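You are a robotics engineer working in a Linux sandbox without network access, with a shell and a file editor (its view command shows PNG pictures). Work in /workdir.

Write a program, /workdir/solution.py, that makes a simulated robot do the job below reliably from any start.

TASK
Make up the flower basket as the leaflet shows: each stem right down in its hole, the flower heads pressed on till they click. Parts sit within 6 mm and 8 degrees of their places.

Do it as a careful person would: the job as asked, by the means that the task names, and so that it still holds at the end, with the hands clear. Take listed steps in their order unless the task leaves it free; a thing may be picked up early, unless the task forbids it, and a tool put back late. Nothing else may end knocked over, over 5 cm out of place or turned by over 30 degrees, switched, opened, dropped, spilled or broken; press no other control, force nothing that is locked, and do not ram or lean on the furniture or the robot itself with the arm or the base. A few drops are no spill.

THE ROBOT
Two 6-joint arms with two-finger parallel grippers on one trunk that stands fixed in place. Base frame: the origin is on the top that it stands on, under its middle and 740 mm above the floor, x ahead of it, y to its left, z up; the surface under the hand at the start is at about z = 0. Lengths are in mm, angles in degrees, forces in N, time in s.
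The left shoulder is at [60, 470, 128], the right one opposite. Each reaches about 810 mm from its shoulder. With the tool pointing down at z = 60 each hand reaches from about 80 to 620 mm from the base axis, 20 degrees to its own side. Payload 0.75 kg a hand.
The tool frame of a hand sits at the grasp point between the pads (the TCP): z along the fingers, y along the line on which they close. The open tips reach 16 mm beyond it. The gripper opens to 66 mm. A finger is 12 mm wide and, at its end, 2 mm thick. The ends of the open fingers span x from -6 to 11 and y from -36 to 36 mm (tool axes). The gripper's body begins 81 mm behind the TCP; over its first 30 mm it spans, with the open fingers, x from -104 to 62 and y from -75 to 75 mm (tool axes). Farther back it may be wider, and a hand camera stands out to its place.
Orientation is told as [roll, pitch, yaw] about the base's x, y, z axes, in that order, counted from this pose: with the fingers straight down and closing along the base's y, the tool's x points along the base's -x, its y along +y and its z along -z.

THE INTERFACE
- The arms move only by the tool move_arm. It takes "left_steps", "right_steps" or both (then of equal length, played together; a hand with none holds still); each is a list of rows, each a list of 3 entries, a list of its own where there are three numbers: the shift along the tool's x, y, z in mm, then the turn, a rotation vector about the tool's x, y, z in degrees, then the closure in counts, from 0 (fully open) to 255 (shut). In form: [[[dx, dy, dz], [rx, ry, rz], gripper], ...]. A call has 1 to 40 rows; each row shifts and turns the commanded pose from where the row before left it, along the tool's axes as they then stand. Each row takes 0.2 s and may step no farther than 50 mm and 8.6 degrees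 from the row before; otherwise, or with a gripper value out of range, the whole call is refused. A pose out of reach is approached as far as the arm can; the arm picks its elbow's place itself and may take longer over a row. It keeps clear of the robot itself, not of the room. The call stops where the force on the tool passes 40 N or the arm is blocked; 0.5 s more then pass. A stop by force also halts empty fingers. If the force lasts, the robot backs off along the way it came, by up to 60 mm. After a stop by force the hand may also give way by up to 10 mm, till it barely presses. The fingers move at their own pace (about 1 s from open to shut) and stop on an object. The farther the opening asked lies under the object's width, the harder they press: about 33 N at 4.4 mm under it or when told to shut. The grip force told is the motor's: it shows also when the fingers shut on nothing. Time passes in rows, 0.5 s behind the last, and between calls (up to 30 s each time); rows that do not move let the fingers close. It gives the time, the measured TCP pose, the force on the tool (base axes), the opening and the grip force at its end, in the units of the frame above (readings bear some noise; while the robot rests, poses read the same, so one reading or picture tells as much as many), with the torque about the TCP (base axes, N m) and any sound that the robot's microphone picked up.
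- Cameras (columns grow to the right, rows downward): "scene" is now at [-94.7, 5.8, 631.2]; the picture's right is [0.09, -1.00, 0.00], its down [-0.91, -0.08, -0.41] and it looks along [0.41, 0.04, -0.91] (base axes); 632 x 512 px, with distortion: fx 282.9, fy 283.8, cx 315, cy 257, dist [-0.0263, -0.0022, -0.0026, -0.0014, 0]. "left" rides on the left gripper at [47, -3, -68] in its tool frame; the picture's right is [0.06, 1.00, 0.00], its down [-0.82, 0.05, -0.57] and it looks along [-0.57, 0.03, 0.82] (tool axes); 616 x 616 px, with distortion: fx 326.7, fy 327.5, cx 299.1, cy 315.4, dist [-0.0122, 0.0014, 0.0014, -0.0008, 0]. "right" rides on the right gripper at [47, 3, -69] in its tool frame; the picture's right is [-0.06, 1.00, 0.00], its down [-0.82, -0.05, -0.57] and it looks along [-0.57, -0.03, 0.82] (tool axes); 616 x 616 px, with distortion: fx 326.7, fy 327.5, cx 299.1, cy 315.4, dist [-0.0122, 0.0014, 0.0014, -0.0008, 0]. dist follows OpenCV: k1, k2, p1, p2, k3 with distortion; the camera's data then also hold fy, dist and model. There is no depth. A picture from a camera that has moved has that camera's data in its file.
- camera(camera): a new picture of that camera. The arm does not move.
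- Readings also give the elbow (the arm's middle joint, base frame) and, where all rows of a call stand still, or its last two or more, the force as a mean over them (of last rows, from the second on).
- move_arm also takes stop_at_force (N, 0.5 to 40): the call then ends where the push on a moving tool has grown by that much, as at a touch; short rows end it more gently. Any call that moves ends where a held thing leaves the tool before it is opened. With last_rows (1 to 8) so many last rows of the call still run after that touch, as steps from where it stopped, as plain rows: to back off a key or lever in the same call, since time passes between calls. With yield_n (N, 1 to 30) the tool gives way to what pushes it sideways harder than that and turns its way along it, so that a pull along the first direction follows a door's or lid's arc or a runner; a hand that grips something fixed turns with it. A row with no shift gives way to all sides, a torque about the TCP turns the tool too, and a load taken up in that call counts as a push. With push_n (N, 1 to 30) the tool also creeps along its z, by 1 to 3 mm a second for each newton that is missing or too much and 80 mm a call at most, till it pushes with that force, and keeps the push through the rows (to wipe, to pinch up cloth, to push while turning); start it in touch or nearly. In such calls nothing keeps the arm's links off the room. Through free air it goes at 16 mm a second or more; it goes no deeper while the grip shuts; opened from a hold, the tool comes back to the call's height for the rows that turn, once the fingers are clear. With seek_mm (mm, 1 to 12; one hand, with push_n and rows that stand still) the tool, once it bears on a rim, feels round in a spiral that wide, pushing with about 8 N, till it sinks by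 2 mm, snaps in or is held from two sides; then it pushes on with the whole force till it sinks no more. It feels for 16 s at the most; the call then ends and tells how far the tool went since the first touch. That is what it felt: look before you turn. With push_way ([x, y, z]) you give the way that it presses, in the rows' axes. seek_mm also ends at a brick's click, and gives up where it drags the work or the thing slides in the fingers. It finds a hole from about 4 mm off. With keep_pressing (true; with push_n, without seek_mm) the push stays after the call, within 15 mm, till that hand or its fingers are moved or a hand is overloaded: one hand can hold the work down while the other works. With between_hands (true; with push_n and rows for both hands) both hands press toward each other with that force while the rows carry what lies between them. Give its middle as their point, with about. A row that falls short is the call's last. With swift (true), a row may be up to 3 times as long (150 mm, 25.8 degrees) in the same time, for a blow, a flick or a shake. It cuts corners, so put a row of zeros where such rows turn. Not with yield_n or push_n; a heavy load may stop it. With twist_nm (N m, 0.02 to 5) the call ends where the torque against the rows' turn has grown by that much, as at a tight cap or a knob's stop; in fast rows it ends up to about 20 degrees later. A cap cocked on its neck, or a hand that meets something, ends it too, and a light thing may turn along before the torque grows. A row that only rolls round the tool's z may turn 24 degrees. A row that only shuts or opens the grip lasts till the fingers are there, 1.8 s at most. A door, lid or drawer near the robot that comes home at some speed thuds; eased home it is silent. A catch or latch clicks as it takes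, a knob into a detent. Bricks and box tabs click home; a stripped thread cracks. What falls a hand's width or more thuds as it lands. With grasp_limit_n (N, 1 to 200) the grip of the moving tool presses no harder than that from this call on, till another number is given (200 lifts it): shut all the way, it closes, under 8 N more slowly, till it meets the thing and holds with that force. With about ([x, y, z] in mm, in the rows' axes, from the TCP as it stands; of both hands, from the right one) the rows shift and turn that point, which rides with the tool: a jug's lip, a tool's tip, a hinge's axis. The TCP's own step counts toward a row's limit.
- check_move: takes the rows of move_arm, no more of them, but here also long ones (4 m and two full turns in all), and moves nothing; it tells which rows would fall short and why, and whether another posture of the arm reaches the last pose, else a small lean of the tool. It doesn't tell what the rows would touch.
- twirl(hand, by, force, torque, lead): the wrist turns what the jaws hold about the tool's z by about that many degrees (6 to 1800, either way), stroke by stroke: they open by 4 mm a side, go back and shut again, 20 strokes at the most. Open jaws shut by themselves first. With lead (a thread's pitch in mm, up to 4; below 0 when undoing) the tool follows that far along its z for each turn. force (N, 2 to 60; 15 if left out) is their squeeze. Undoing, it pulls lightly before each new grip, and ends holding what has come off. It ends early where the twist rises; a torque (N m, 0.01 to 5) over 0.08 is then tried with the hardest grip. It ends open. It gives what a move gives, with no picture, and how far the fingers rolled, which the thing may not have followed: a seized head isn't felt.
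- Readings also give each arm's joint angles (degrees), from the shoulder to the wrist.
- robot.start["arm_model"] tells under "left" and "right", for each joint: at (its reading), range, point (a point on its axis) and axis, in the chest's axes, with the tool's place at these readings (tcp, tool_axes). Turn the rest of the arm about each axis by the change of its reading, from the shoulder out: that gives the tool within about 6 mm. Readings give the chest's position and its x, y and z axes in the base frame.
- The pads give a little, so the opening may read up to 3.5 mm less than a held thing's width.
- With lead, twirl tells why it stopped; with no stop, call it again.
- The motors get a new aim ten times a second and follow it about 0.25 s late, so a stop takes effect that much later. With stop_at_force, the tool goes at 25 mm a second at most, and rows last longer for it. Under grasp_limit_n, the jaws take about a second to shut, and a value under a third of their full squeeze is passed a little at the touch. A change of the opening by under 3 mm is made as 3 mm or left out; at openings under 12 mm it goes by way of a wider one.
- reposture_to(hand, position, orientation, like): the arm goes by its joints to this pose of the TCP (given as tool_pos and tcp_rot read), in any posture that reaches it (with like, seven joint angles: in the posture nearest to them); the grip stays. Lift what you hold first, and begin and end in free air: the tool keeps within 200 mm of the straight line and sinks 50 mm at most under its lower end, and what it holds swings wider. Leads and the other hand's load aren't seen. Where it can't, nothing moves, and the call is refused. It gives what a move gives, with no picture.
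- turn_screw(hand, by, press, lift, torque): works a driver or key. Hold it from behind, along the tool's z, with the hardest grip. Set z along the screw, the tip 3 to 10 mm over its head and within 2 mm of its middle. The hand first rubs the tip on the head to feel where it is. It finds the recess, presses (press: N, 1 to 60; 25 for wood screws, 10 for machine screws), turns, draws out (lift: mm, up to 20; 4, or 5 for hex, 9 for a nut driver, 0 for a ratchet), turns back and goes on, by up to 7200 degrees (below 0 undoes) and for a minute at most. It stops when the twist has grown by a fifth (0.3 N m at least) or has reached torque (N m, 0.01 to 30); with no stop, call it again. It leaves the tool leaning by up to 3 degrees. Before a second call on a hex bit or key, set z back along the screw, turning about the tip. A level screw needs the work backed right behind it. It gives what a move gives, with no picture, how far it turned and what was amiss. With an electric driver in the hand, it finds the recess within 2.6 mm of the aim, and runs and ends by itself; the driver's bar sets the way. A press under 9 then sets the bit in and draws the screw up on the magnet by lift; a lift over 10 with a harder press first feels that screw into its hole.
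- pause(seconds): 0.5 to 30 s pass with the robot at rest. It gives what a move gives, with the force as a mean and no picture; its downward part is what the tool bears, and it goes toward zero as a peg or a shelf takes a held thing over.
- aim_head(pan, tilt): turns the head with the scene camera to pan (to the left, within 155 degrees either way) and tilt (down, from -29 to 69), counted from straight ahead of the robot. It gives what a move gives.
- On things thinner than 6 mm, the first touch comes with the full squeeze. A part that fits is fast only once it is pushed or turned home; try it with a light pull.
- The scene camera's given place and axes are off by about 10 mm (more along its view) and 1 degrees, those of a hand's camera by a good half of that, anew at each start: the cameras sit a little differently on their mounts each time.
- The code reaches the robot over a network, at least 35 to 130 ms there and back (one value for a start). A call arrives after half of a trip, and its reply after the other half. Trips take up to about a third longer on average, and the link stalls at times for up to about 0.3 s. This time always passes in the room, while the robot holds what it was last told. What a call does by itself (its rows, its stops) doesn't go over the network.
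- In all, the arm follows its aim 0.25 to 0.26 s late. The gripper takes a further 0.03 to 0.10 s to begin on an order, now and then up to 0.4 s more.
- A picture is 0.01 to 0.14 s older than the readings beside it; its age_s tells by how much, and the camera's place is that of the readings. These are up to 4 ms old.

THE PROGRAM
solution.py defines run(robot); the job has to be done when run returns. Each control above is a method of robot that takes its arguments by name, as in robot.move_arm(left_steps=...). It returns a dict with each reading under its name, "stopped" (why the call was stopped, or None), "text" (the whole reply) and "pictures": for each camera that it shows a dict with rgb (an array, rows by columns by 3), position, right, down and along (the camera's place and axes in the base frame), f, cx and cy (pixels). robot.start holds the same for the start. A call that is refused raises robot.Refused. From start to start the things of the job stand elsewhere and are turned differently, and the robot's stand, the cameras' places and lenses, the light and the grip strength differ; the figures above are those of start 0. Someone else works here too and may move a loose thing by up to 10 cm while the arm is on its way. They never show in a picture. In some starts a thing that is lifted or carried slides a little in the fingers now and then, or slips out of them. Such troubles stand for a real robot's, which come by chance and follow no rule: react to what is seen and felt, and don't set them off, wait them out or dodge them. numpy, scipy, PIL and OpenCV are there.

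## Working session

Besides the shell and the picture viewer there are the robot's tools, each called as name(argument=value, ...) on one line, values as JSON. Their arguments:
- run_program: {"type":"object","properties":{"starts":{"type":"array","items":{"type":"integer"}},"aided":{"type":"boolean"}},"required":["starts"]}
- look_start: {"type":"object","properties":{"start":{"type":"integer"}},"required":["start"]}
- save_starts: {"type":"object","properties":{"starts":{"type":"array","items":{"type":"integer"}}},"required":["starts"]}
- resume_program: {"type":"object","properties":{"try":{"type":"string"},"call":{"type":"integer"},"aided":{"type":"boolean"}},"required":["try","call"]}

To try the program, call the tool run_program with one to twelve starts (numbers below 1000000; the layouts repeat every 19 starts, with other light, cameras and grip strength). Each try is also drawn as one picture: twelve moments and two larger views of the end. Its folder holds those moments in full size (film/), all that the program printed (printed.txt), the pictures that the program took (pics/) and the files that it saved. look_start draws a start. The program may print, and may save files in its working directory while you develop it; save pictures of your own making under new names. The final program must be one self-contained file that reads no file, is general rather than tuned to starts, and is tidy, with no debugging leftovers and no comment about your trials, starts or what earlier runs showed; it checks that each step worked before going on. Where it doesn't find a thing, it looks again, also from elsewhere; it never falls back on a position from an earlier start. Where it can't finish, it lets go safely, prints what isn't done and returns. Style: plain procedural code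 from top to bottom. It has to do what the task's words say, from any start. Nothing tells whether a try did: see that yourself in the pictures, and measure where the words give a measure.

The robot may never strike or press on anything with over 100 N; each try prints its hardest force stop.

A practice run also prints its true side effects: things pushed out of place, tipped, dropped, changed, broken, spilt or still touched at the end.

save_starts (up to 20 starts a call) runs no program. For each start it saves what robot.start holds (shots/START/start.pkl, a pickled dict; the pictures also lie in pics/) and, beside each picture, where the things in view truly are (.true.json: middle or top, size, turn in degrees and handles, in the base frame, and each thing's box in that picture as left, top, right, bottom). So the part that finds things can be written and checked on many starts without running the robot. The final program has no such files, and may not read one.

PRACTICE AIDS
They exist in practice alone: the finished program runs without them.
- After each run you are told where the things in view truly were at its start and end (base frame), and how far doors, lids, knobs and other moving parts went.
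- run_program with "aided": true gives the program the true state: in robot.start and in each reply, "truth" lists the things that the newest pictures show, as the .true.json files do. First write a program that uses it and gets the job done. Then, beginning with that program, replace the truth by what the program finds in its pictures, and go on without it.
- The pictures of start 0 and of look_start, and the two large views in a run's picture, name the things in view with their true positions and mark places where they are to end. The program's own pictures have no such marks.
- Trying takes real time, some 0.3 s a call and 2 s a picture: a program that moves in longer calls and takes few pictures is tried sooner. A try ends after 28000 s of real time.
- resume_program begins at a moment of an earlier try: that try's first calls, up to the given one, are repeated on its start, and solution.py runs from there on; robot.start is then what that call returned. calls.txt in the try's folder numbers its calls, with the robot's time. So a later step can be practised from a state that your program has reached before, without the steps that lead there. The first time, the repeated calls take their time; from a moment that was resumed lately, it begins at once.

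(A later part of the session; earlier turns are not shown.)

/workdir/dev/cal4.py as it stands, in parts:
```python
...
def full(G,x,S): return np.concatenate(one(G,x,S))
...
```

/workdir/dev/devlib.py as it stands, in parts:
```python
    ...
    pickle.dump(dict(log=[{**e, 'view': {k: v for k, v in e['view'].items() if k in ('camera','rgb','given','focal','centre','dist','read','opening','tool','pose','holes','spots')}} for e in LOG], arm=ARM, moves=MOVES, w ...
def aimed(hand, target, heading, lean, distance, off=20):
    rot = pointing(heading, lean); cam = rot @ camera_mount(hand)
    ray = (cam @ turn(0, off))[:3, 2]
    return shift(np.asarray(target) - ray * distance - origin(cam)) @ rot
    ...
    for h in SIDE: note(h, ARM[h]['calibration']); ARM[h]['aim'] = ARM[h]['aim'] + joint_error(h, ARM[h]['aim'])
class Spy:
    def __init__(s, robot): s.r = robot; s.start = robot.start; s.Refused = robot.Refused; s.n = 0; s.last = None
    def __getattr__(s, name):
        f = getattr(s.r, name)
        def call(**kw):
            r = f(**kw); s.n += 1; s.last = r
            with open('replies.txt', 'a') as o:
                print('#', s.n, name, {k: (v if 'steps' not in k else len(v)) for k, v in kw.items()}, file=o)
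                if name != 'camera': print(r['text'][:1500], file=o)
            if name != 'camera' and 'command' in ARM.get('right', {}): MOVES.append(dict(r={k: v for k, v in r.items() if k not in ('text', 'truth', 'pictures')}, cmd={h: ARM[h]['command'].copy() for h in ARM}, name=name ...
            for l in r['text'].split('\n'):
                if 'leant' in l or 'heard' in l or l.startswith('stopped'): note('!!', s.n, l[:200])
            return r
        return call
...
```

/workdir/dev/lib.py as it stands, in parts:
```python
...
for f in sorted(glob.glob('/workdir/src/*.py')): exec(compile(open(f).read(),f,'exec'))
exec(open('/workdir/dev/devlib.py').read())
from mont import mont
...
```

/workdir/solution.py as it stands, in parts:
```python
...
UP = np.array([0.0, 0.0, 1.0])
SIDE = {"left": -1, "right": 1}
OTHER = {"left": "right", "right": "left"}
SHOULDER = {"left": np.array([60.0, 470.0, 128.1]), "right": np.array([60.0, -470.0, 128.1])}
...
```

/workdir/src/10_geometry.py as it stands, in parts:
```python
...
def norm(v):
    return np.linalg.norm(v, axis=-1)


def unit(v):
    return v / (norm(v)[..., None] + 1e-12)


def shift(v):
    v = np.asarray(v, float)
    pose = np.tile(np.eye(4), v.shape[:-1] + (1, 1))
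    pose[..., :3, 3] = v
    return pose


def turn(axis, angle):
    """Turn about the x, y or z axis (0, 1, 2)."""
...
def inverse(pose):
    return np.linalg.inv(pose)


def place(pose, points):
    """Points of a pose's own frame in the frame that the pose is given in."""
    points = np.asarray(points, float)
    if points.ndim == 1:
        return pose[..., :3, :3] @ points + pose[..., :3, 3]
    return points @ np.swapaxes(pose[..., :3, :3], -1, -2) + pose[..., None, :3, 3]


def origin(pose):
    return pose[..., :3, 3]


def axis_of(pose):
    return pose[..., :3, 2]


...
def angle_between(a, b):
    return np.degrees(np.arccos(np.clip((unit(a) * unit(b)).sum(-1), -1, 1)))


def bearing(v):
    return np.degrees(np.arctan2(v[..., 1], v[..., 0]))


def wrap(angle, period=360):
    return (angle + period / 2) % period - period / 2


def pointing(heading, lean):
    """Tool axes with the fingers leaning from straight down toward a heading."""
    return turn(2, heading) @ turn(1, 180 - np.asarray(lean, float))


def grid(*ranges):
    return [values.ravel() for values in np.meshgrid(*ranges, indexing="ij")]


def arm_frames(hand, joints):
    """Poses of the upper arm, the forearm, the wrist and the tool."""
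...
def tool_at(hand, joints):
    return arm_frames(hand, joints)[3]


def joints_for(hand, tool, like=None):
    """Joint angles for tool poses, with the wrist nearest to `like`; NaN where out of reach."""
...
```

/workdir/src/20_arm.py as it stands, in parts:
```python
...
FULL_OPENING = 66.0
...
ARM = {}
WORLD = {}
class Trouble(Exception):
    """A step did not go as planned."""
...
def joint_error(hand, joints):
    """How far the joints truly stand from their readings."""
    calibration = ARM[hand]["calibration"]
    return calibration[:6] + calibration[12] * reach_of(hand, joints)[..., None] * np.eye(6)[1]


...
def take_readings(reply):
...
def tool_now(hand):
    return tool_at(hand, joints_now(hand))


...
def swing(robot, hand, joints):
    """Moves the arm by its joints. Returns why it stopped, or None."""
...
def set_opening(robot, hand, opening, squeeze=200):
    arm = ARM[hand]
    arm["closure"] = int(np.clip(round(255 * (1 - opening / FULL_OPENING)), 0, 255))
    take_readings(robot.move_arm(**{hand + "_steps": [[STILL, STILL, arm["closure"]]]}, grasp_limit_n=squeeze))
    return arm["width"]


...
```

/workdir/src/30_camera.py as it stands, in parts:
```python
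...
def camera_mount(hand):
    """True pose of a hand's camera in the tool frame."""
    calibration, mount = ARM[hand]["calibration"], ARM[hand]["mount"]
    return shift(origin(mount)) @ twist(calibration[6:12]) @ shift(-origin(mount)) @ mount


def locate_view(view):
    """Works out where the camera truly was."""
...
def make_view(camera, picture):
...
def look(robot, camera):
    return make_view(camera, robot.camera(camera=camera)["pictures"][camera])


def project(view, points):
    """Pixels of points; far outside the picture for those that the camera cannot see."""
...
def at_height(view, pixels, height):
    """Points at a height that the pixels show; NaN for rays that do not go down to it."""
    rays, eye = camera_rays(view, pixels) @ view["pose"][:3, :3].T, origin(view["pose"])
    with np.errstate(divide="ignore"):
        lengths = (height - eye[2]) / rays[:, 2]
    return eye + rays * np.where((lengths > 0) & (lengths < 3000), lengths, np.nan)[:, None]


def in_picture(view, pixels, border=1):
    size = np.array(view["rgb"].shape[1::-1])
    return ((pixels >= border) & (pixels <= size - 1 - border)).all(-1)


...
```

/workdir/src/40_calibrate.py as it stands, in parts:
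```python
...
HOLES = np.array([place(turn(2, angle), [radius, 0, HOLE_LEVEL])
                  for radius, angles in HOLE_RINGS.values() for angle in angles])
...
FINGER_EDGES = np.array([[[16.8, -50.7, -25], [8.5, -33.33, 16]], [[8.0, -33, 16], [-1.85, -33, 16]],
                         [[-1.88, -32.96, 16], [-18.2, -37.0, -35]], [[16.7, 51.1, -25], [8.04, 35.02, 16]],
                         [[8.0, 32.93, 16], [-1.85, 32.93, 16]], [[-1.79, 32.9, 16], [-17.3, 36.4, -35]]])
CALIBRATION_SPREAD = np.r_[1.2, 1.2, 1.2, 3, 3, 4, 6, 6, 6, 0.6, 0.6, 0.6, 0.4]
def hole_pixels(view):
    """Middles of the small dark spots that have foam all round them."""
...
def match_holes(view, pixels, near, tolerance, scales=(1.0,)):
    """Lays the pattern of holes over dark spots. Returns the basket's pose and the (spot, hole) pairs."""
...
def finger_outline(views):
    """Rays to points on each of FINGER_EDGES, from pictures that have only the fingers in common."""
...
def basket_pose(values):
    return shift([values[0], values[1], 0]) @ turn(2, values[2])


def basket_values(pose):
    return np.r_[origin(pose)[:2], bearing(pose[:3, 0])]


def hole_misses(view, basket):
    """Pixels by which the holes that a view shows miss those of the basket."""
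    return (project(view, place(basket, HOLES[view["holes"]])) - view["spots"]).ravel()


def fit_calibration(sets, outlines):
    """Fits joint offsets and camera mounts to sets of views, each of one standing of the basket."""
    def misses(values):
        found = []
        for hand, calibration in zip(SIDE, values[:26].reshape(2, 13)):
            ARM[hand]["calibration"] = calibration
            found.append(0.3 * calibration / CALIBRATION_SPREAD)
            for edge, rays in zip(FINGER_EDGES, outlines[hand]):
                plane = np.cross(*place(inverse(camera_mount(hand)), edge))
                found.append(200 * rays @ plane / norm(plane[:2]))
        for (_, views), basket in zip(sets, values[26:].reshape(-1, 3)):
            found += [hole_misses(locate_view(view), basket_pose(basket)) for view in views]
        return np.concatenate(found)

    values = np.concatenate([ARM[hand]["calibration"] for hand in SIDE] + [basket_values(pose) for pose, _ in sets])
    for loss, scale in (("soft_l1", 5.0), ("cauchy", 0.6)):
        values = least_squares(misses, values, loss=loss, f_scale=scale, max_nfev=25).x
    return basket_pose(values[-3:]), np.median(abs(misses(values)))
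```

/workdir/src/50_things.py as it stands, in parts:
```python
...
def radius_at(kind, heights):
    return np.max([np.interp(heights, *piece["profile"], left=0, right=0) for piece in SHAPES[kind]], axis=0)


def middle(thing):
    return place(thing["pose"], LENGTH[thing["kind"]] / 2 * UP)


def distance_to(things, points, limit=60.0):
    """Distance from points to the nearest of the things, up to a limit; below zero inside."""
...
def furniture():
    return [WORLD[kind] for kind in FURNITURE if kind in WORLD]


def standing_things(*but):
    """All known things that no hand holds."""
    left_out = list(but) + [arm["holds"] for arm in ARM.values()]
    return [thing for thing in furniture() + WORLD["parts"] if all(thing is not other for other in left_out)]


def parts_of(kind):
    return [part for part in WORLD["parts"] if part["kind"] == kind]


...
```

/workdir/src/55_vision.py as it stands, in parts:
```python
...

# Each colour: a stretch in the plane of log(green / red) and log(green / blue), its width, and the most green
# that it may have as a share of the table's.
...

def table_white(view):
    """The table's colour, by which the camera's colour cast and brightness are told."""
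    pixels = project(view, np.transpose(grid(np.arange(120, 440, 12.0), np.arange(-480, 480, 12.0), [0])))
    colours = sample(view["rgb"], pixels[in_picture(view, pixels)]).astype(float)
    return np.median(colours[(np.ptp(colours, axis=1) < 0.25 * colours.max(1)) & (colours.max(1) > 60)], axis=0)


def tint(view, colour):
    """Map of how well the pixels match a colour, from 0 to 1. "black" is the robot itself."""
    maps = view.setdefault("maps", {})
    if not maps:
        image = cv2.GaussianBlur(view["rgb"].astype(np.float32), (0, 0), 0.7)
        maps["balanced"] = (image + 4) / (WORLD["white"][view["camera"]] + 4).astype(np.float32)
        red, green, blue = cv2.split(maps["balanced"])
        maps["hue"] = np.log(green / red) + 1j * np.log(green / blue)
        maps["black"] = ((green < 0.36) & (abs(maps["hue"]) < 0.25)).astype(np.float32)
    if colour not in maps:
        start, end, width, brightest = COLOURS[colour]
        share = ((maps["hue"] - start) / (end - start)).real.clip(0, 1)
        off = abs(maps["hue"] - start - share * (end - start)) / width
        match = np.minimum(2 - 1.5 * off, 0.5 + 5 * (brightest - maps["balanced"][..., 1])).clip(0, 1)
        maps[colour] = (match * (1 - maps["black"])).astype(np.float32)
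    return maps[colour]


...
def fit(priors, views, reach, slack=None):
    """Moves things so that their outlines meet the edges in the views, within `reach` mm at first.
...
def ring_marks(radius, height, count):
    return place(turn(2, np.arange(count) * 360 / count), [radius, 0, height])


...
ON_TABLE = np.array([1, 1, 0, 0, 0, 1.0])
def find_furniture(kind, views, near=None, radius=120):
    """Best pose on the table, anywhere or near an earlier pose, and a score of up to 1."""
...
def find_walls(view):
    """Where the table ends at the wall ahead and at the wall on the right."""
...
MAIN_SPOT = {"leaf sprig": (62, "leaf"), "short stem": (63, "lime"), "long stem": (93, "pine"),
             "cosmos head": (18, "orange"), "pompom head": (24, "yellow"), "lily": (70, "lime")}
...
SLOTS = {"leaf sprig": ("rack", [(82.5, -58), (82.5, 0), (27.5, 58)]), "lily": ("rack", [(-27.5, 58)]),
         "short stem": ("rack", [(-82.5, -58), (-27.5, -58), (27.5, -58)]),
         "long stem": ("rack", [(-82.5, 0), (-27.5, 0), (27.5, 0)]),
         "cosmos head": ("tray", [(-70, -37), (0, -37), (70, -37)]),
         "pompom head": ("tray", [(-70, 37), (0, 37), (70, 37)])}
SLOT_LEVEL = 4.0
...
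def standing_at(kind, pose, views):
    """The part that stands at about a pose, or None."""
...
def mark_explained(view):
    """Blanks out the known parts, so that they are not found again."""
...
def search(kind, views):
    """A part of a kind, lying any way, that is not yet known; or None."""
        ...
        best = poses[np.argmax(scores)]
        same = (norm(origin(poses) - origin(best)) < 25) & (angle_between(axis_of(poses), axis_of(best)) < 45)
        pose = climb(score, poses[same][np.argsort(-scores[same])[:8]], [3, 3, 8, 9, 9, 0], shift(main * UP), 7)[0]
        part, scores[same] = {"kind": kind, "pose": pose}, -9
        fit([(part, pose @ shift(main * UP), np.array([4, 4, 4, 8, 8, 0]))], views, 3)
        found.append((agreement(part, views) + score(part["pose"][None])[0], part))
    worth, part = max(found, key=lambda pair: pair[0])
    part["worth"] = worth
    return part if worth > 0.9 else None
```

View /tmp/m.png

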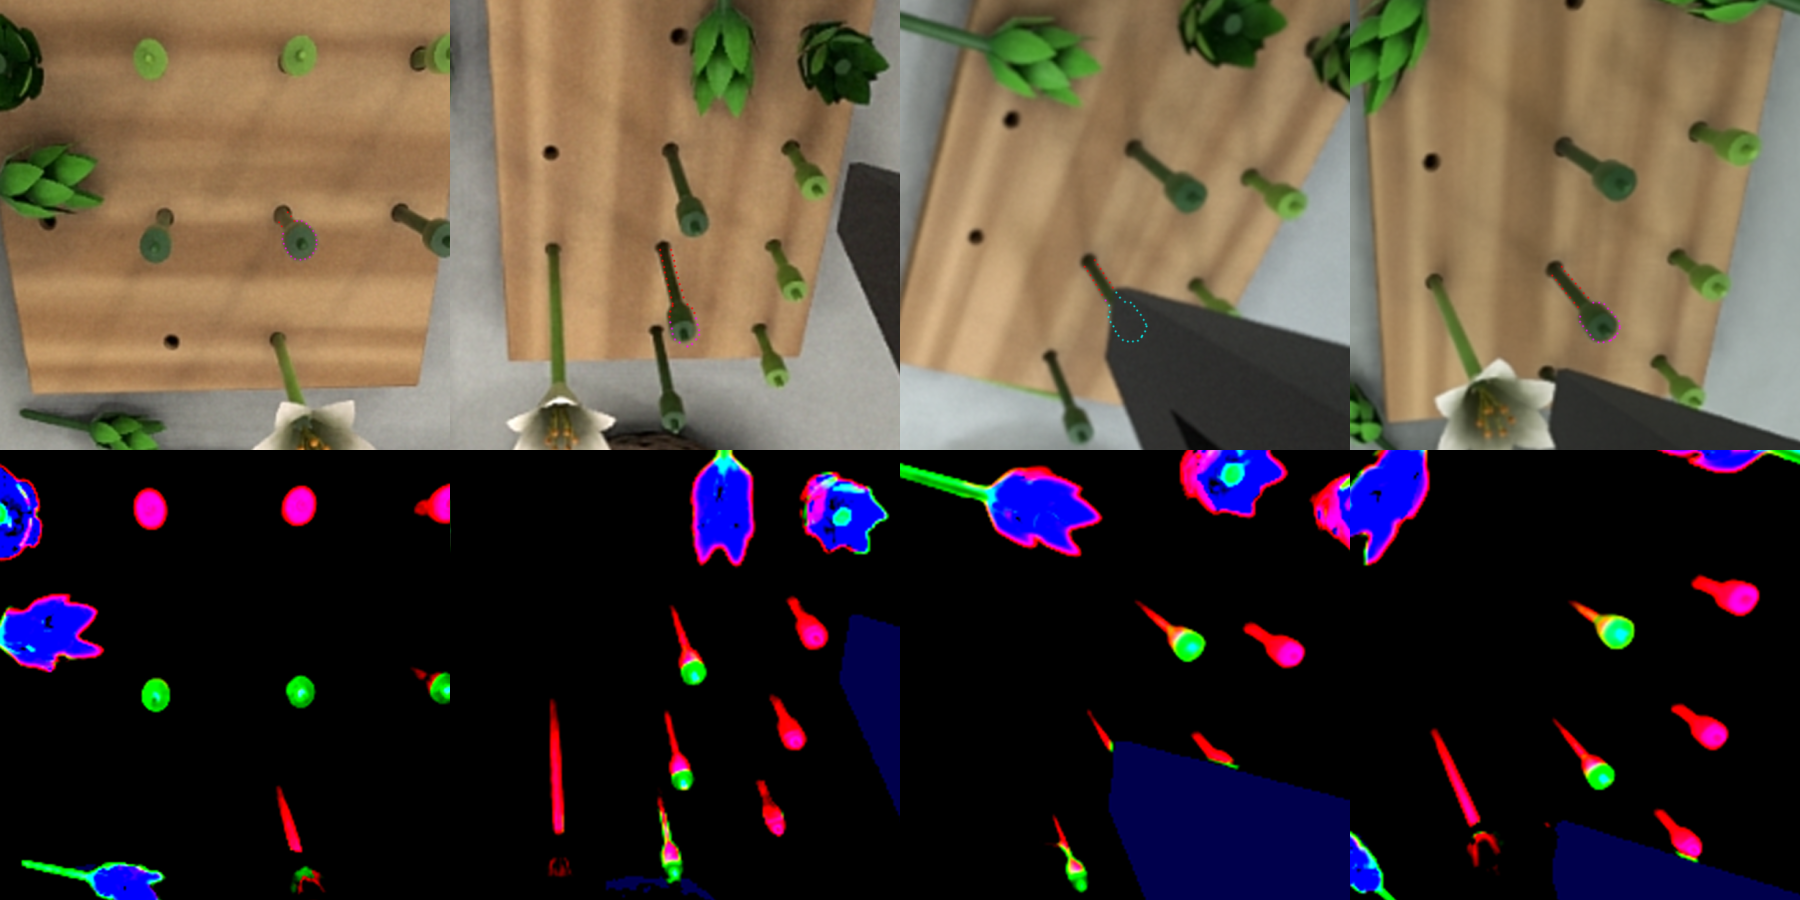

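```bash
cd /workdir; python - <<'E'
s=open('src/55_vision.py').read()
a=s.index('# Each colour: a stretch'); b=s.index('def table_white')
s=s[:a]+'''# Each colour is made of stretches in the plane of log(green / red) and log(green / blue): their ends, their width,
# and the most green that they may have as a share of the table's.
COLOURS = {"foam": [(0.21 + 0.34j, 0.25 + 0.41j, 0.10, 9)], "wood": [(-0.22 + 0.29j, -0.31 + 0.43j, 0.09, 9)],
           "blue": [(-0.14j, 0.17 - 0.23j, 0.08, 9)], "yellow": [(-0.12 + 0.62j, -0.16 + 2j, 0.17, 9)],
           "orange": [(-0.75 + 0.85j, -0.8 + 2j, 0.36, 9)], "leaf": [(0.5 + 0.8j, 1 + 1.9j, 0.3, 9)],
           "lime": [(0.17 + 0.7j, 0.36 + 1.3j, 0.22, 9), (0.65j, 0.1 + 1.3j, 0.14, 0.75)],
           "pine": [(0.24 + 0.42j, 0.7 + 0.8j, 0.18, 0.68), (0.65j, 0.3 + 0.8j, 0.25, 0.48)],
           "pale": [(-0.07 + 0.12j, -0.04 + 0.3j, 0.09, 9)], "print": [(0.08 + 0.18j, 0.4 + 0.6j, 0.14, 9)]}


'''+s[b:]
a=s.index("        start, end, width, brightest = COLOURS"); b=s.index("    return maps[colour]")
s=s[:a]+'''        match = 0
        for start, end, width, brightest in COLOURS[colour]:
            share = ((maps["hue"] - start) / (end - start)).real.clip(0, 1)
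            off = abs(maps["hue"] - start - share * (end - start)) / width
            match = np.maximum(match, np.minimum(2 - 1.5 * off, 0.5 + 5 * (brightest - maps["balanced"][..., 1])))
        maps[colour] = (match.clip(0, 1) * (1 - maps["black"])).astype(np.float32)
'''+s[b:]
open('src/55_vision.py','w').write(s)
E
python dev/g2.py
```

```text
start0((732.0), (-568.0))   leaf sprig [453.0, -177.0, 10.0] err [  1.3 -37.   21.9] tilt 140/80 worth 1.15 0
   short stem [267.0, -198.0, 44.0] err [-7.7 -0.6 -2.5] tilt 9/0 worth 1.06 0
  min agree 0.53 3.8s
start1((656.0), (-608.0)) MISSING short stem MISSING cosmos head   lily [341.0, -193.0, 12.0] err [ 5.4  2.1 -1.9] tilt 83/84 worth 1.13 0
   short stem [211.0, -244.0, 44.0] err [3.  3.2 9.4] tilt 16/0 worth 1.20 0
  min agree 0.62 4.0s
start10((656.0), (-576.0)) MISSING short stem MISSING short stem  min agree 0.81 3.2s
start11((704.0), (-680.0))   leaf sprig [431.0, -404.0, 10.0] err [11.2  7.3 -1.8] tilt 86/80 worth 1.51 0
  min agree 0.85 1.9s
start3((724.0), (-572.0))   leaf sprig [436.0, -298.0, 10.0] err [-0.9 -2.2 -3.1] tilt 87/80 worth 1.78 0
  min agree 0.83 3.7s
start4((740.0), (-580.0))   leaf sprig [248.0, -291.0, 50.0] err [-4.3  1.6 -1.9] tilt 97/94 worth 1.15 0
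  min agree 0.72 4.8s
start5((720.0), (-584.0))  min agree 0.74 2.0s
start6((744.0), (-632.0))   leaf sprig [355.0, -517.0, 10.0] err [-4.6 12.5 18.7] tilt 95/80 worth 0.99 0
  min agree 0.81 5.1s
start7((724.0), (-580.0))  min agree 0.85 1.8s
start9((716.0), (-668.0))  min agree 0.84 2.0s
start14((728.0), (-568.0))  min agree 0.84 7.5s
start15((700.0), (-584.0))  min agree 0.79 3.4s
start16((692.0), (-676.0))   leaf sprig [200.0, -390.0, 50.0] err [11.1 -3.5 21.3] tilt 156/94 worth 1.15 0
  min agree 0.74 3.9s
start17((744.0), (-596.0))   leaf sprig [195.0, -300.0, 10.0] err [ 24.7 -27.3  36.1] tilt 167/80 worth 0.98 0
  min agree 0.77 2.9s
leaf sprig 19 [[0.84, 0.92, 0.94], [0.19, 0.47, 0.59]]
lily 10 [[0.82, 0.83, 0.84], [0.31, 0.41, 0.62]]
short stem 37 [[0.6, 0.82, 0.88], [0.29, 0.33, 0.56]]
long stem 42 [[0.72, 0.8, 0.87], [0.27, 0.32, 0.45]]
cosmos head 41 [[0.87, 0.92, 0.95], [0.32, 0.65, 0.94]]
pompom head 42 [[0.89, 0.91, 0.93], [0.86, 0.93, 0.97]]
```

```bash
cd /workdir
cat > src/60_plan.py <<'E'


# ---------------------------------------------------------------- room for the arms

def finger_balls():
    """Balls (x, y, z, radius) that fill a finger, with y counted from its pad."""
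    balls = []
    for depth in (1.5, 6, 12, 19, 28, 39, 52, 68, 85):
        radius = min(1.2 + 0.205 * depth, 15)
        low, high = max(-2 - 0.32 * depth, -20), min(8.5 + 0.3 * depth, 25)
        balls += [[x, radius + 0.03 * depth, 16 - depth, radius] for x in np.linspace(low + radius, high - radius, 3)]
    return np.array(balls)


FINGER_BALLS = finger_balls()
HAND_BALLS = np.array([[x, y, -96, 24] for x in (-14, 14) for y in (-60, -30, 0, 30, 60)]
                      + [[47, 0, -70, 24], [44, 0, -100, 24], [-86, -14, -99, 26], [-86, 14, -99, 26],
                         [-72, 0, -118, 38], [-40, 0, -122, 36], [0, 0, -132, 44], [0, 0, -165, 44], [0, 0, -200, 50]])
FOREARM_BALLS = np.array([[0, 0, z, 46] for z in np.linspace(0, 250, 6)])
UPPER_ARM_BALLS = np.array([[0, 0, z, 44] for z in (150, 225, 296)])
MAST_RADIUS = 55.0
BASE_RADIUS = 105.0


@lru_cache(maxsize=None)
def part_balls(kind):
    """Balls that fill a part."""
    heights = np.linspace(3, LENGTH[kind] - 3, int(LENGTH[kind] / 6) + 1)
    balls = [np.r_[point, min(radius, 5)] for height, radius in zip(heights, radius_at(kind, heights))
             for point in ring_marks(radius - min(radius, 5), height, 6 if radius > 6 else 1)]
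    return np.array(balls)


def arm_balls(hand, joints, opening, held=None):
    """Middles and radii of balls that fill an arm and what it holds: (kind, pose in the tool frame)."""
    upper, fore, _, tool = arm_frames(hand, joints)
    finger = FINGER_BALLS + [0, opening / 2, 0, 0]
    groups = [(tool, np.r_[finger, finger * [1, -1, 1, 1], HAND_BALLS]), (fore, FOREARM_BALLS), (upper, UPPER_ARM_BALLS)]
    if held:
        groups.append((tool @ held[1], part_balls(held[0])))
    return (np.concatenate([place(pose, balls[:, :3]) for pose, balls in groups], -2),
            np.concatenate([balls[:, 3] for _, balls in groups]))


def load_of(hand):
    part = ARM[hand]["holds"]
    return part and (part["kind"], ARM[hand]["in hand"])


def balls_now(hand):
    return arm_balls(hand, ARM[hand]["aim"], ARM[hand]["width"], load_of(hand))


def gap_to_balls(points, radii, balls):
    """Least gap between sets of balls and one other set."""
    centres, sizes = balls
    squares = (points**2).sum(-1)[..., None] - 2 * points @ centres.T + (centres**2).sum(-1)
    return ((np.sqrt(squares.clip(0)) - sizes).min(-1) - radii).min(-1)


def clearance(hand, joints, opening, things, held=None, other=None, floor=-4.0):
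    """Least gap of an arm to the room, the things and the other arm's balls, up to 20 mm; -99 out of reach."""
    joints = np.asarray(joints, float)
    found, valid = np.full(joints.shape[:-1], -99.0), ~np.isnan(joints).any(-1)
    points, radii = arm_balls(hand, joints[valid], opening, held)
    x, y, z = np.moveaxis(points, -1, 0)
    room = np.min([z - floor, WORLD["walls"][0] - 10 - x, y - WORLD["walls"][1] - 4, np.hypot(x, y) - MAST_RADIUS,
                   np.maximum(np.hypot(x - 60, abs(y) - 470) - BASE_RADIUS, z - 170)], axis=0)
    gaps = (np.minimum(room, distance_to(things, points, 70.0)) - radii).min(-1)
    if other:
        gaps = np.minimum(gaps, gap_to_balls(points, radii, other) - 12)
    found[valid] = np.minimum(gaps, 20)
    return found


def passable(hand, start, goal, margin):
    """Whether the arm can swing from one posture to another with room to spare."""
    count = int(abs(goal - start) @ [0.7, 0.6, 0.5, 0.25, 0.3, 0.17]) + 3
    path = np.linspace(start, goal, count)
    tips = origin(tool_at(hand, path))
    if tips[:, 2].min() < min(tips[0, 2], tips[-1, 2]) - 40 or norm(tips - np.linspace(*tips[[0, -1]], count)).max() > 170:
        return False
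    gaps = clearance(hand, path, ARM[hand]["width"], standing_things(), load_of(hand), balls_now(OTHER[hand]))
    gone = np.r_[0, np.cumsum(norm(np.diff(tips, axis=0)))]
    needed = np.minimum(gaps[0] + 0.12 * gone, gaps[-1] + 0.12 * (gone[-1] - gone)) - 1.5
    return (gaps >= np.minimum(needed, margin)).all()


def rest_joints(hand):
    return joints_for(hand, shift([330, -SIDE[hand] * 400, 320]) @ pointing(SIDE[hand] * 12, 25))


def find_route(hand, goal, margin):
    """Postures that lead the arm to a goal, or None."""
    start = ARM[hand]["aim"]
    if passable(hand, start, goal, margin):
        return [goal]
    stops = [rest_joints(hand)]
    for joints in (start, goal, (start + goal) / 2):
        tool = tool_at(hand, joints)
        stops += [joints_for(hand, shift(up * UP) @ tool @ shift(-back * UP), joints)
                  for up, back in ((50, 0), (110, 0), (170, 0), (0, 70), (70, 70), (130, 90))]
    stops = [stop for stop in stops if not np.isnan(stop).any()]
    routes = [[stop] for stop in stops] + [[one, two] for one in stops for two in stops if one is not two]
    known = {}
    for route in sorted(routes, key=lambda route: 40 * len(route) + norm(np.diff([start, *route, goal], axis=0)).sum()):
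        legs = [(start, route[0]), (route[-1], goal), *zip(route, route[1:])]
        for one, two in legs:
            if (id(one), id(two)) not in known:
                known[id(one), id(two)] = passable(hand, one, two, margin)
            if not known[id(one), id(two)]:
                break
        else:
            return route + [goal]
    return None


def travel(robot, hand, goal, clear_way=True):
    """Takes an arm to a posture through free air. The other arm makes way if it has to."""
    if abs(goal - ARM[hand]["aim"]).max() < 0.5:
        return
    other = OTHER[hand]
    blocked = gap_to_balls(*arm_balls(hand, goal, ARM[hand]["width"], load_of(hand)), balls_now(other)) < 15
    route = None if blocked else find_route(hand, goal, 16)
    if route is None and clear_way:
        travel(robot, other, rest_joints(other), False)
        route = find_route(hand, goal, 16)
    route = route or find_route(hand, goal, 6)
    if route is None:
        raise Trouble("no free way for the arm")
    for joints in route:
        stopped = swing(robot, hand, joints)
        if stopped:
            raise Trouble("the arm stopped on its way: " + stopped)


# ---------------------------------------------------------------- where to look from

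def aimed(hand, target, heading, slant, distance, above_middle=18.0):
    """Tool poses whose camera sees a target, a little above the picture's middle, along a ray with a heading and a
    slant from straight down."""
    axes = pointing(heading, slant + above_middle - 35)
    ray = axis_of(pointing(heading, slant))
    return shift(target - ray * np.asarray(distance)[..., None] - place(axes, origin(camera_mount(hand)))) @ axes


def free_sight(eyes, targets, things, balls=None):
    """Least gap, up to 8 mm, between the things and the lines of sight from each eye to the targets."""
    rays = unit(eyes[:, None] - targets)
    points = targets[:, None] + rays[:, :, None] * np.arange(14, 150, 4.0)[:, None]
    gaps = distance_to(things, points, 8.0).min((1, 2))
    return np.minimum(gaps, gap_to_balls(points[:, :, ::2], 0, balls).min(1)) if balls else gaps


def viewpoints(hand, target, slants, distances, other=None, floor=0.0):
    """Postures with room to spare from which a hand's camera sees a target, and the camera's places."""
    heading, slant, distance = grid(np.arange(-180, 180, 10.0), slants, distances)
    tools = aimed(hand, target, heading, slant, distance)
    joints = joints_for(hand, tools)
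    good = clearance(hand, joints, FULL_OPENING, standing_things(), other=other, floor=floor) > 14
    good &= abs(joints[:, 5]) < 150
    return joints[good], origin(tools @ camera_mount(hand))[good]


def inspect(robot, target, count, distances=(250, 300), floor=160.0):
    """Views of a place from different sides, by the hand that is better placed for it."""
    hands = sorted(SIDE, key=lambda hand: norm(SHOULDER[hand] - target))
    for hand in hands:
        joints, eyes = viewpoints(hand, target, [12, 25, 38], distances, floor=floor)
        if len(joints) > 4 * count:
            break
    if not len(joints):
        return []
    if ARM[hand]["holds"] is None and ARM[hand]["closure"]:
        set_opening(robot, hand, FULL_OPENING)
    rays, views = unit(eyes - target), []
    worth = 2 * np.mean([free_sight(eyes, target + way[None], furniture()) for way in ring_marks(25, 0, 4)], axis=0)
    apart = np.full(len(joints), 42.0)
    for _ in range(count):
        best = np.argmax(worth + apart - 0.03 * norm(joints - ARM[hand]["aim"]) - 0.03 * norm(eyes - target))
        travel(robot, hand, joints[best])
        views.append(look(robot, hand))
        apart = np.minimum(apart, angle_between(rays, rays[best]))
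    return views
E
cat > src/70_survey.py <<'E'


# ---------------------------------------------------------------- getting to know the table

# Heading from the shoulder's line, slant and distance of the calibration views, with the tool's roll.
CALIBRATION_VIEWS = [(0, 38, 290, 0), (-35, 46, 260, 0), (-30, 34, 215, 15), (0, 30, 210, 0), (30, 38, 215, -15),
                     (25, 50, 230, 0), (0, 46, 195, 0)]


def rest_arms(robot):
    for hand in sorted(SIDE, key=lambda hand: -tool_now(hand)[2, 3]):
        travel(robot, hand, rest_joints(hand))


def carry_along(kind, pose):
    """Gives a piece of furniture a new pose. The parts that stand in it go with it."""
    thing = WORLD[kind]
    move = pose @ inverse(thing["pose"])
    for part in WORLD["parts"]:
        if part is not ARM["left"]["holds"] and part is not ARM["right"]["holds"] and (
                kind == "basket" and "goal" in part or distance_to([thing], origin(part["pose"])) < 1.5):
            part["pose"] = move @ part["pose"]
    thing["pose"] = pose


def overview(robot):
    """Looks over the table with the arms out of the way. Returns the view and the furniture that is new or moved."""
    rest_arms(robot)
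    scene, changed = look(robot, "scene"), []
    for kind in FURNITURE:
        pose, worth = find_furniture(kind, [scene])
        if kind not in WORLD:
            if worth < 0.4:
                raise Trouble("the " + kind + " is not to be seen")
            WORLD[kind] = {"kind": kind, "pose": pose, "seen": pose}
            changed.append(kind)
        elif worth > 0.4 and norm(origin(pose) - origin(WORLD[kind]["seen"])) > 9:
            carry_along(kind, pose @ inverse(WORLD[kind]["seen"]) @ WORLD[kind]["pose"])
            WORLD[kind]["seen"] = pose
            changed.append(kind)
    return scene, changed


def calibration_series(robot, hand):
    """Views of the empty basket from several sides."""
    target, views = place(WORLD["basket"]["pose"], HOLES[0]), []
    for heading, slant, distance, roll in CALIBRATION_VIEWS:
        heading = bearing(target - SHOULDER[hand]) + SIDE[hand] * heading
        tools = aimed(hand, target, heading, slant, distance + np.arange(0, 80, 10.0), 21) @ turn(2, roll)
        joints = joints_for(hand, tools)
        floor = 185 if hand == "right" else 110
        roomy = clearance(hand, joints, FULL_OPENING, furniture(), floor=floor) > 12
        if roomy.any():
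            travel(robot, hand, joints[np.argmax(roomy)])
            views.append(look(robot, hand))
    travel(robot, hand, rest_joints(hand))
    return views


def calibrate(robot):
    """Finds the joints' offsets and the hand cameras' mounts from the basket's holes and the fingers' outlines."""
    views, outlines, first = [], {}, None
    for hand in SIDE:
        series = calibration_series(robot, hand)
        outlines[hand] = finger_outline(series)
        for view in series:
            pixels = hole_pixels(view)
            pose, pairs = match_holes(view, pixels, origin(WORLD["basket"]["pose"]), 7, (0.8, 1.2))
            if len(pairs) >= 6:
                first = pose if first is None else first
                thirds = round(wrap(basket_values(pose)[2] - basket_values(first)[2]) / 120)
                spots, holes = np.transpose(pairs)
                view["holes"] = np.where(holes == 0, 0, (holes - 1) // 3 * 3 + 1 + (holes - 1 + thirds) % 3)
                view["spots"] = pixels[spots]
                views.append(view)
    if "basket" in overview(robot)[1] or min(sum(view["camera"] == hand for view in views) for hand in SIDE) < 4:
        raise Trouble("the basket's holes were not seen well enough")
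    errors = {hand: joint_error(hand, ARM[hand]["read"]) for hand in SIDE}
    WORLD["basket"]["pose"], miss = fit_calibration(first, views, outlines)
    for hand in SIDE:
        ARM[hand]["aim"] = ARM[hand]["aim"] + joint_error(hand, ARM[hand]["read"]) - errors[hand]
    if miss > 0.5:
        raise Trouble("the cameras could not be calibrated")
    return views


def refit_furniture(kind, views, radius=35):
    """Fits the basket, the rack or the tray to hand views."""
    trial = dict(WORLD[kind])
    trial["pose"], worth = find_furniture(kind, views, trial["pose"], radius)
    if worth < 0.2:
        raise Trouble("the " + kind + " is not where it was")
    carry_along(kind, trial["pose"])
    before = WORLD[kind]["pose"]
    fit([(WORLD[kind], before, ON_TABLE * 6)], views, 7)
    after, WORLD[kind]["pose"] = WORLD[kind]["pose"], before
    carry_along(kind, after)


def correct_head(scene):
    """Finds the scene camera's true pose from the furniture that the hands have located."""
    known = [WORLD[kind] for kind in ("basket", "rack", "tray")]
    scene["pose"] = shift(np.mean([origin(thing["pose"]) - origin(thing["seen"]) for thing in known], 0)) @ scene["pose"]
    fit([(thing, thing["pose"], np.zeros(6)) for thing in known], [scene], 16, [np.r_[12, 12, 16, 1, 1, 1.0]])
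    WORLD["head_error"] = inverse(scene["given"]) @ scene["pose"]
    for kind in FURNITURE:
        WORLD[kind]["seen"] = find_furniture(kind, [scene])[0]
    WORLD["leaflet"]["pose"] = WORLD["leaflet"]["seen"]
    WORLD["walls"] = find_walls(scene)


def missing(kind):
    return len(SLOTS[kind][1]) - len(parts_of(kind))


def gather_standing(views):
    """Notes the parts that the views show standing in their slots."""
    for kind, (where, slots) in SLOTS.items():
        for x, y in slots:
            pose = WORLD[where]["pose"] @ shift([x, y, SLOT_LEVEL])
            seen = [view for view in views if in_picture(view, project(view, origin(pose)), 15)]
            part = missing(kind) and len(seen) > 1 and standing_at(kind, pose, seen)
            if part:
                WORLD["parts"].append(part)


def stray_places(scene, kind):
    """Places where the scene camera sees a part's colour that nothing known accounts for, the largest first."""
    mark_explained(scene)
    mask = (tint(scene, MAIN_SPOT[kind][1]) > 0.6) & (scene["explained"] == 0)
    labels, _ = ndimage.label(ndimage.binary_dilation(mask, iterations=2))
    places = []
    for label in np.argsort(-np.bincount(labels[mask]))[:25]:
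        pixels = np.argwhere(mask & (labels == label))[:, ::-1]
        line = np.concatenate([at_height(scene, pixels.mean(0), z) for z in np.arange(150, 9, -5.0)]) if len(pixels) > 4 else []
        if len(line) and distance_to([WORLD["leaflet"]], line).min() > 2:
            spot = line[np.argmax((distance_to(furniture(), line) < 10) | (line[:, 2] < 11))]
            if 60 < spot[0] < WORLD["walls"][0] and WORLD["walls"][1] < spot[1] < 640:
                places.append(spot)
    return places


def hiding_places():
    """Places that the scene camera sees badly."""
    return [place(WORLD[kind]["pose"], [x, y, 15]) if kind != "basket" else origin(WORLD[kind]["pose"]) + [x, y, 40]
            for kind, x, y in (("basket", 90, 0), ("rack", 0, 110), ("basket", -20, 0), ("rack", 90, 0),
                               ("rack", -90, 0), ("tray", 0, 0), ("leaflet", 20, -240), ("leaflet", 20, 240))] \
        + [np.array([150.0, y, 15]) for y in (-300, -120, 120, 300)]


def seek(robot, kind, scene, views=(), places=()):
    """Looks for the missing parts of a kind: in views at hand, at given places, where the scene camera sees
    something, and last where it cannot see."""
    tried, hunch = [], views and search(kind, views)
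    while missing(kind):
        strays = stray_places(scene, kind)
        leads = [middle(hunch)] * bool(hunch) + list(places) + strays[:3] + hiding_places() + strays[3:]
        lead = next((lead for lead in leads if all(norm(lead - old) > 35 for old in tried)), None)
        if lead is None:
            return
        tried.append(lead)
        views = inspect(robot, lead, 3, (200, 250, 300), 150 if missing("lily") or parts_of("lily")[0].get("goal") else 110)
        hunch = views and search(kind, views)
        if hunch and hunch["worth"] > 1.15 and norm(middle(hunch) - lead) < 70:
            WORLD["parts"].append(hunch)
            hunch = missing(kind) and search(kind, views)


def prepare(robot):
    """Calibrates the cameras and finds the furniture and all the parts."""
    WORLD["white"] = {camera: table_white(make_view(camera, picture))
                      for camera, picture in robot.start["pictures"].items()}
    WORLD["walls"] = 900.0, -580.0
    take_readings(robot.aim_head(pan=0, tilt=62))
    overview(robot)
    calibration_views = calibrate(robot)
    views = {}
    for kind, count in (("tray", 2), ("rack", 3)):
        views[kind] = inspect(robot, middle(WORLD[kind]) + 15 * UP, count, (290, 330), 185)
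        refit_furniture(kind, views[kind])
        gather_standing(views[kind])
    rest_arms(robot)
    scene = look(robot, "scene")
    correct_head(scene)
    for kind in sorted(SLOTS, key=lambda kind: kind != "lily"):
        if missing(kind):
            seek(robot, kind, scene, views[SLOTS[kind][0]])
E
python - <<'E'
s=open('src/40_calibrate.py').read()
a=s.index('def fit_calibration')
s=s[:a]+'''def fit_calibration(basket, views, outlines):
    """Fits joint offsets, camera mounts and the basket's pose. Returns the pose and the usual miss in pixels."""
    def misses(values):
        found = []
        for hand, calibration in zip(SIDE, values[:26].reshape(2, 13)):
            ARM[hand]["calibration"] = calibration
            found.append(0.3 * calibration / CALIBRATION_SPREAD)
            for edge, rays in zip(FINGER_EDGES, outlines[hand]):
                plane = np.cross(*place(inverse(camera_mount(hand)), edge))
                found.append(200 * rays @ plane / norm(plane[:2]))
        return np.concatenate(found + [hole_misses(locate_view(view), basket_pose(values[26:])) for view in views])

    values = np.r_[np.zeros(26), basket_values(basket)]
    for loss, scale in (("soft_l1", 5.0), ("cauchy", 0.6)):
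        values = least_squares(misses, values, loss=loss, f_scale=scale, max_nfev=25).x
    return basket_pose(values[26:]), np.median(abs(misses(values)))
'''
open('src/40_calibrate.py','w').write(s)
s=open('src/55_vision.py').read()
s=s.replace("return part if worth > 0.9 else None","return part if worth > 0.85 else None")
open('src/55_vision.py','w').write(s)
s=open('dev/devlib.py').read()
a=s.index('def aimed'); b=s.index('class Spy')
open('dev/devlib_old.py','w').write(s)
open('dev/devlib.py','w').write(s[:a]+s[b:])
E
```

```text
(no output)
```

```bash
cd /workdir && ls && wc -l src/*.py dev/devlib.py
```

```text
dev
pics
runs
shots
solution.py
src
start0
  150 src/10_geometry.py
  174 src/20_arm.py
   86 src/30_camera.py
  117 src/40_calibrate.py
  103 src/50_things.py
  397 src/55_vision.py
  184 src/60_plan.py
  187 src/70_survey.py
   32 dev/devlib.py
 1430 total
```

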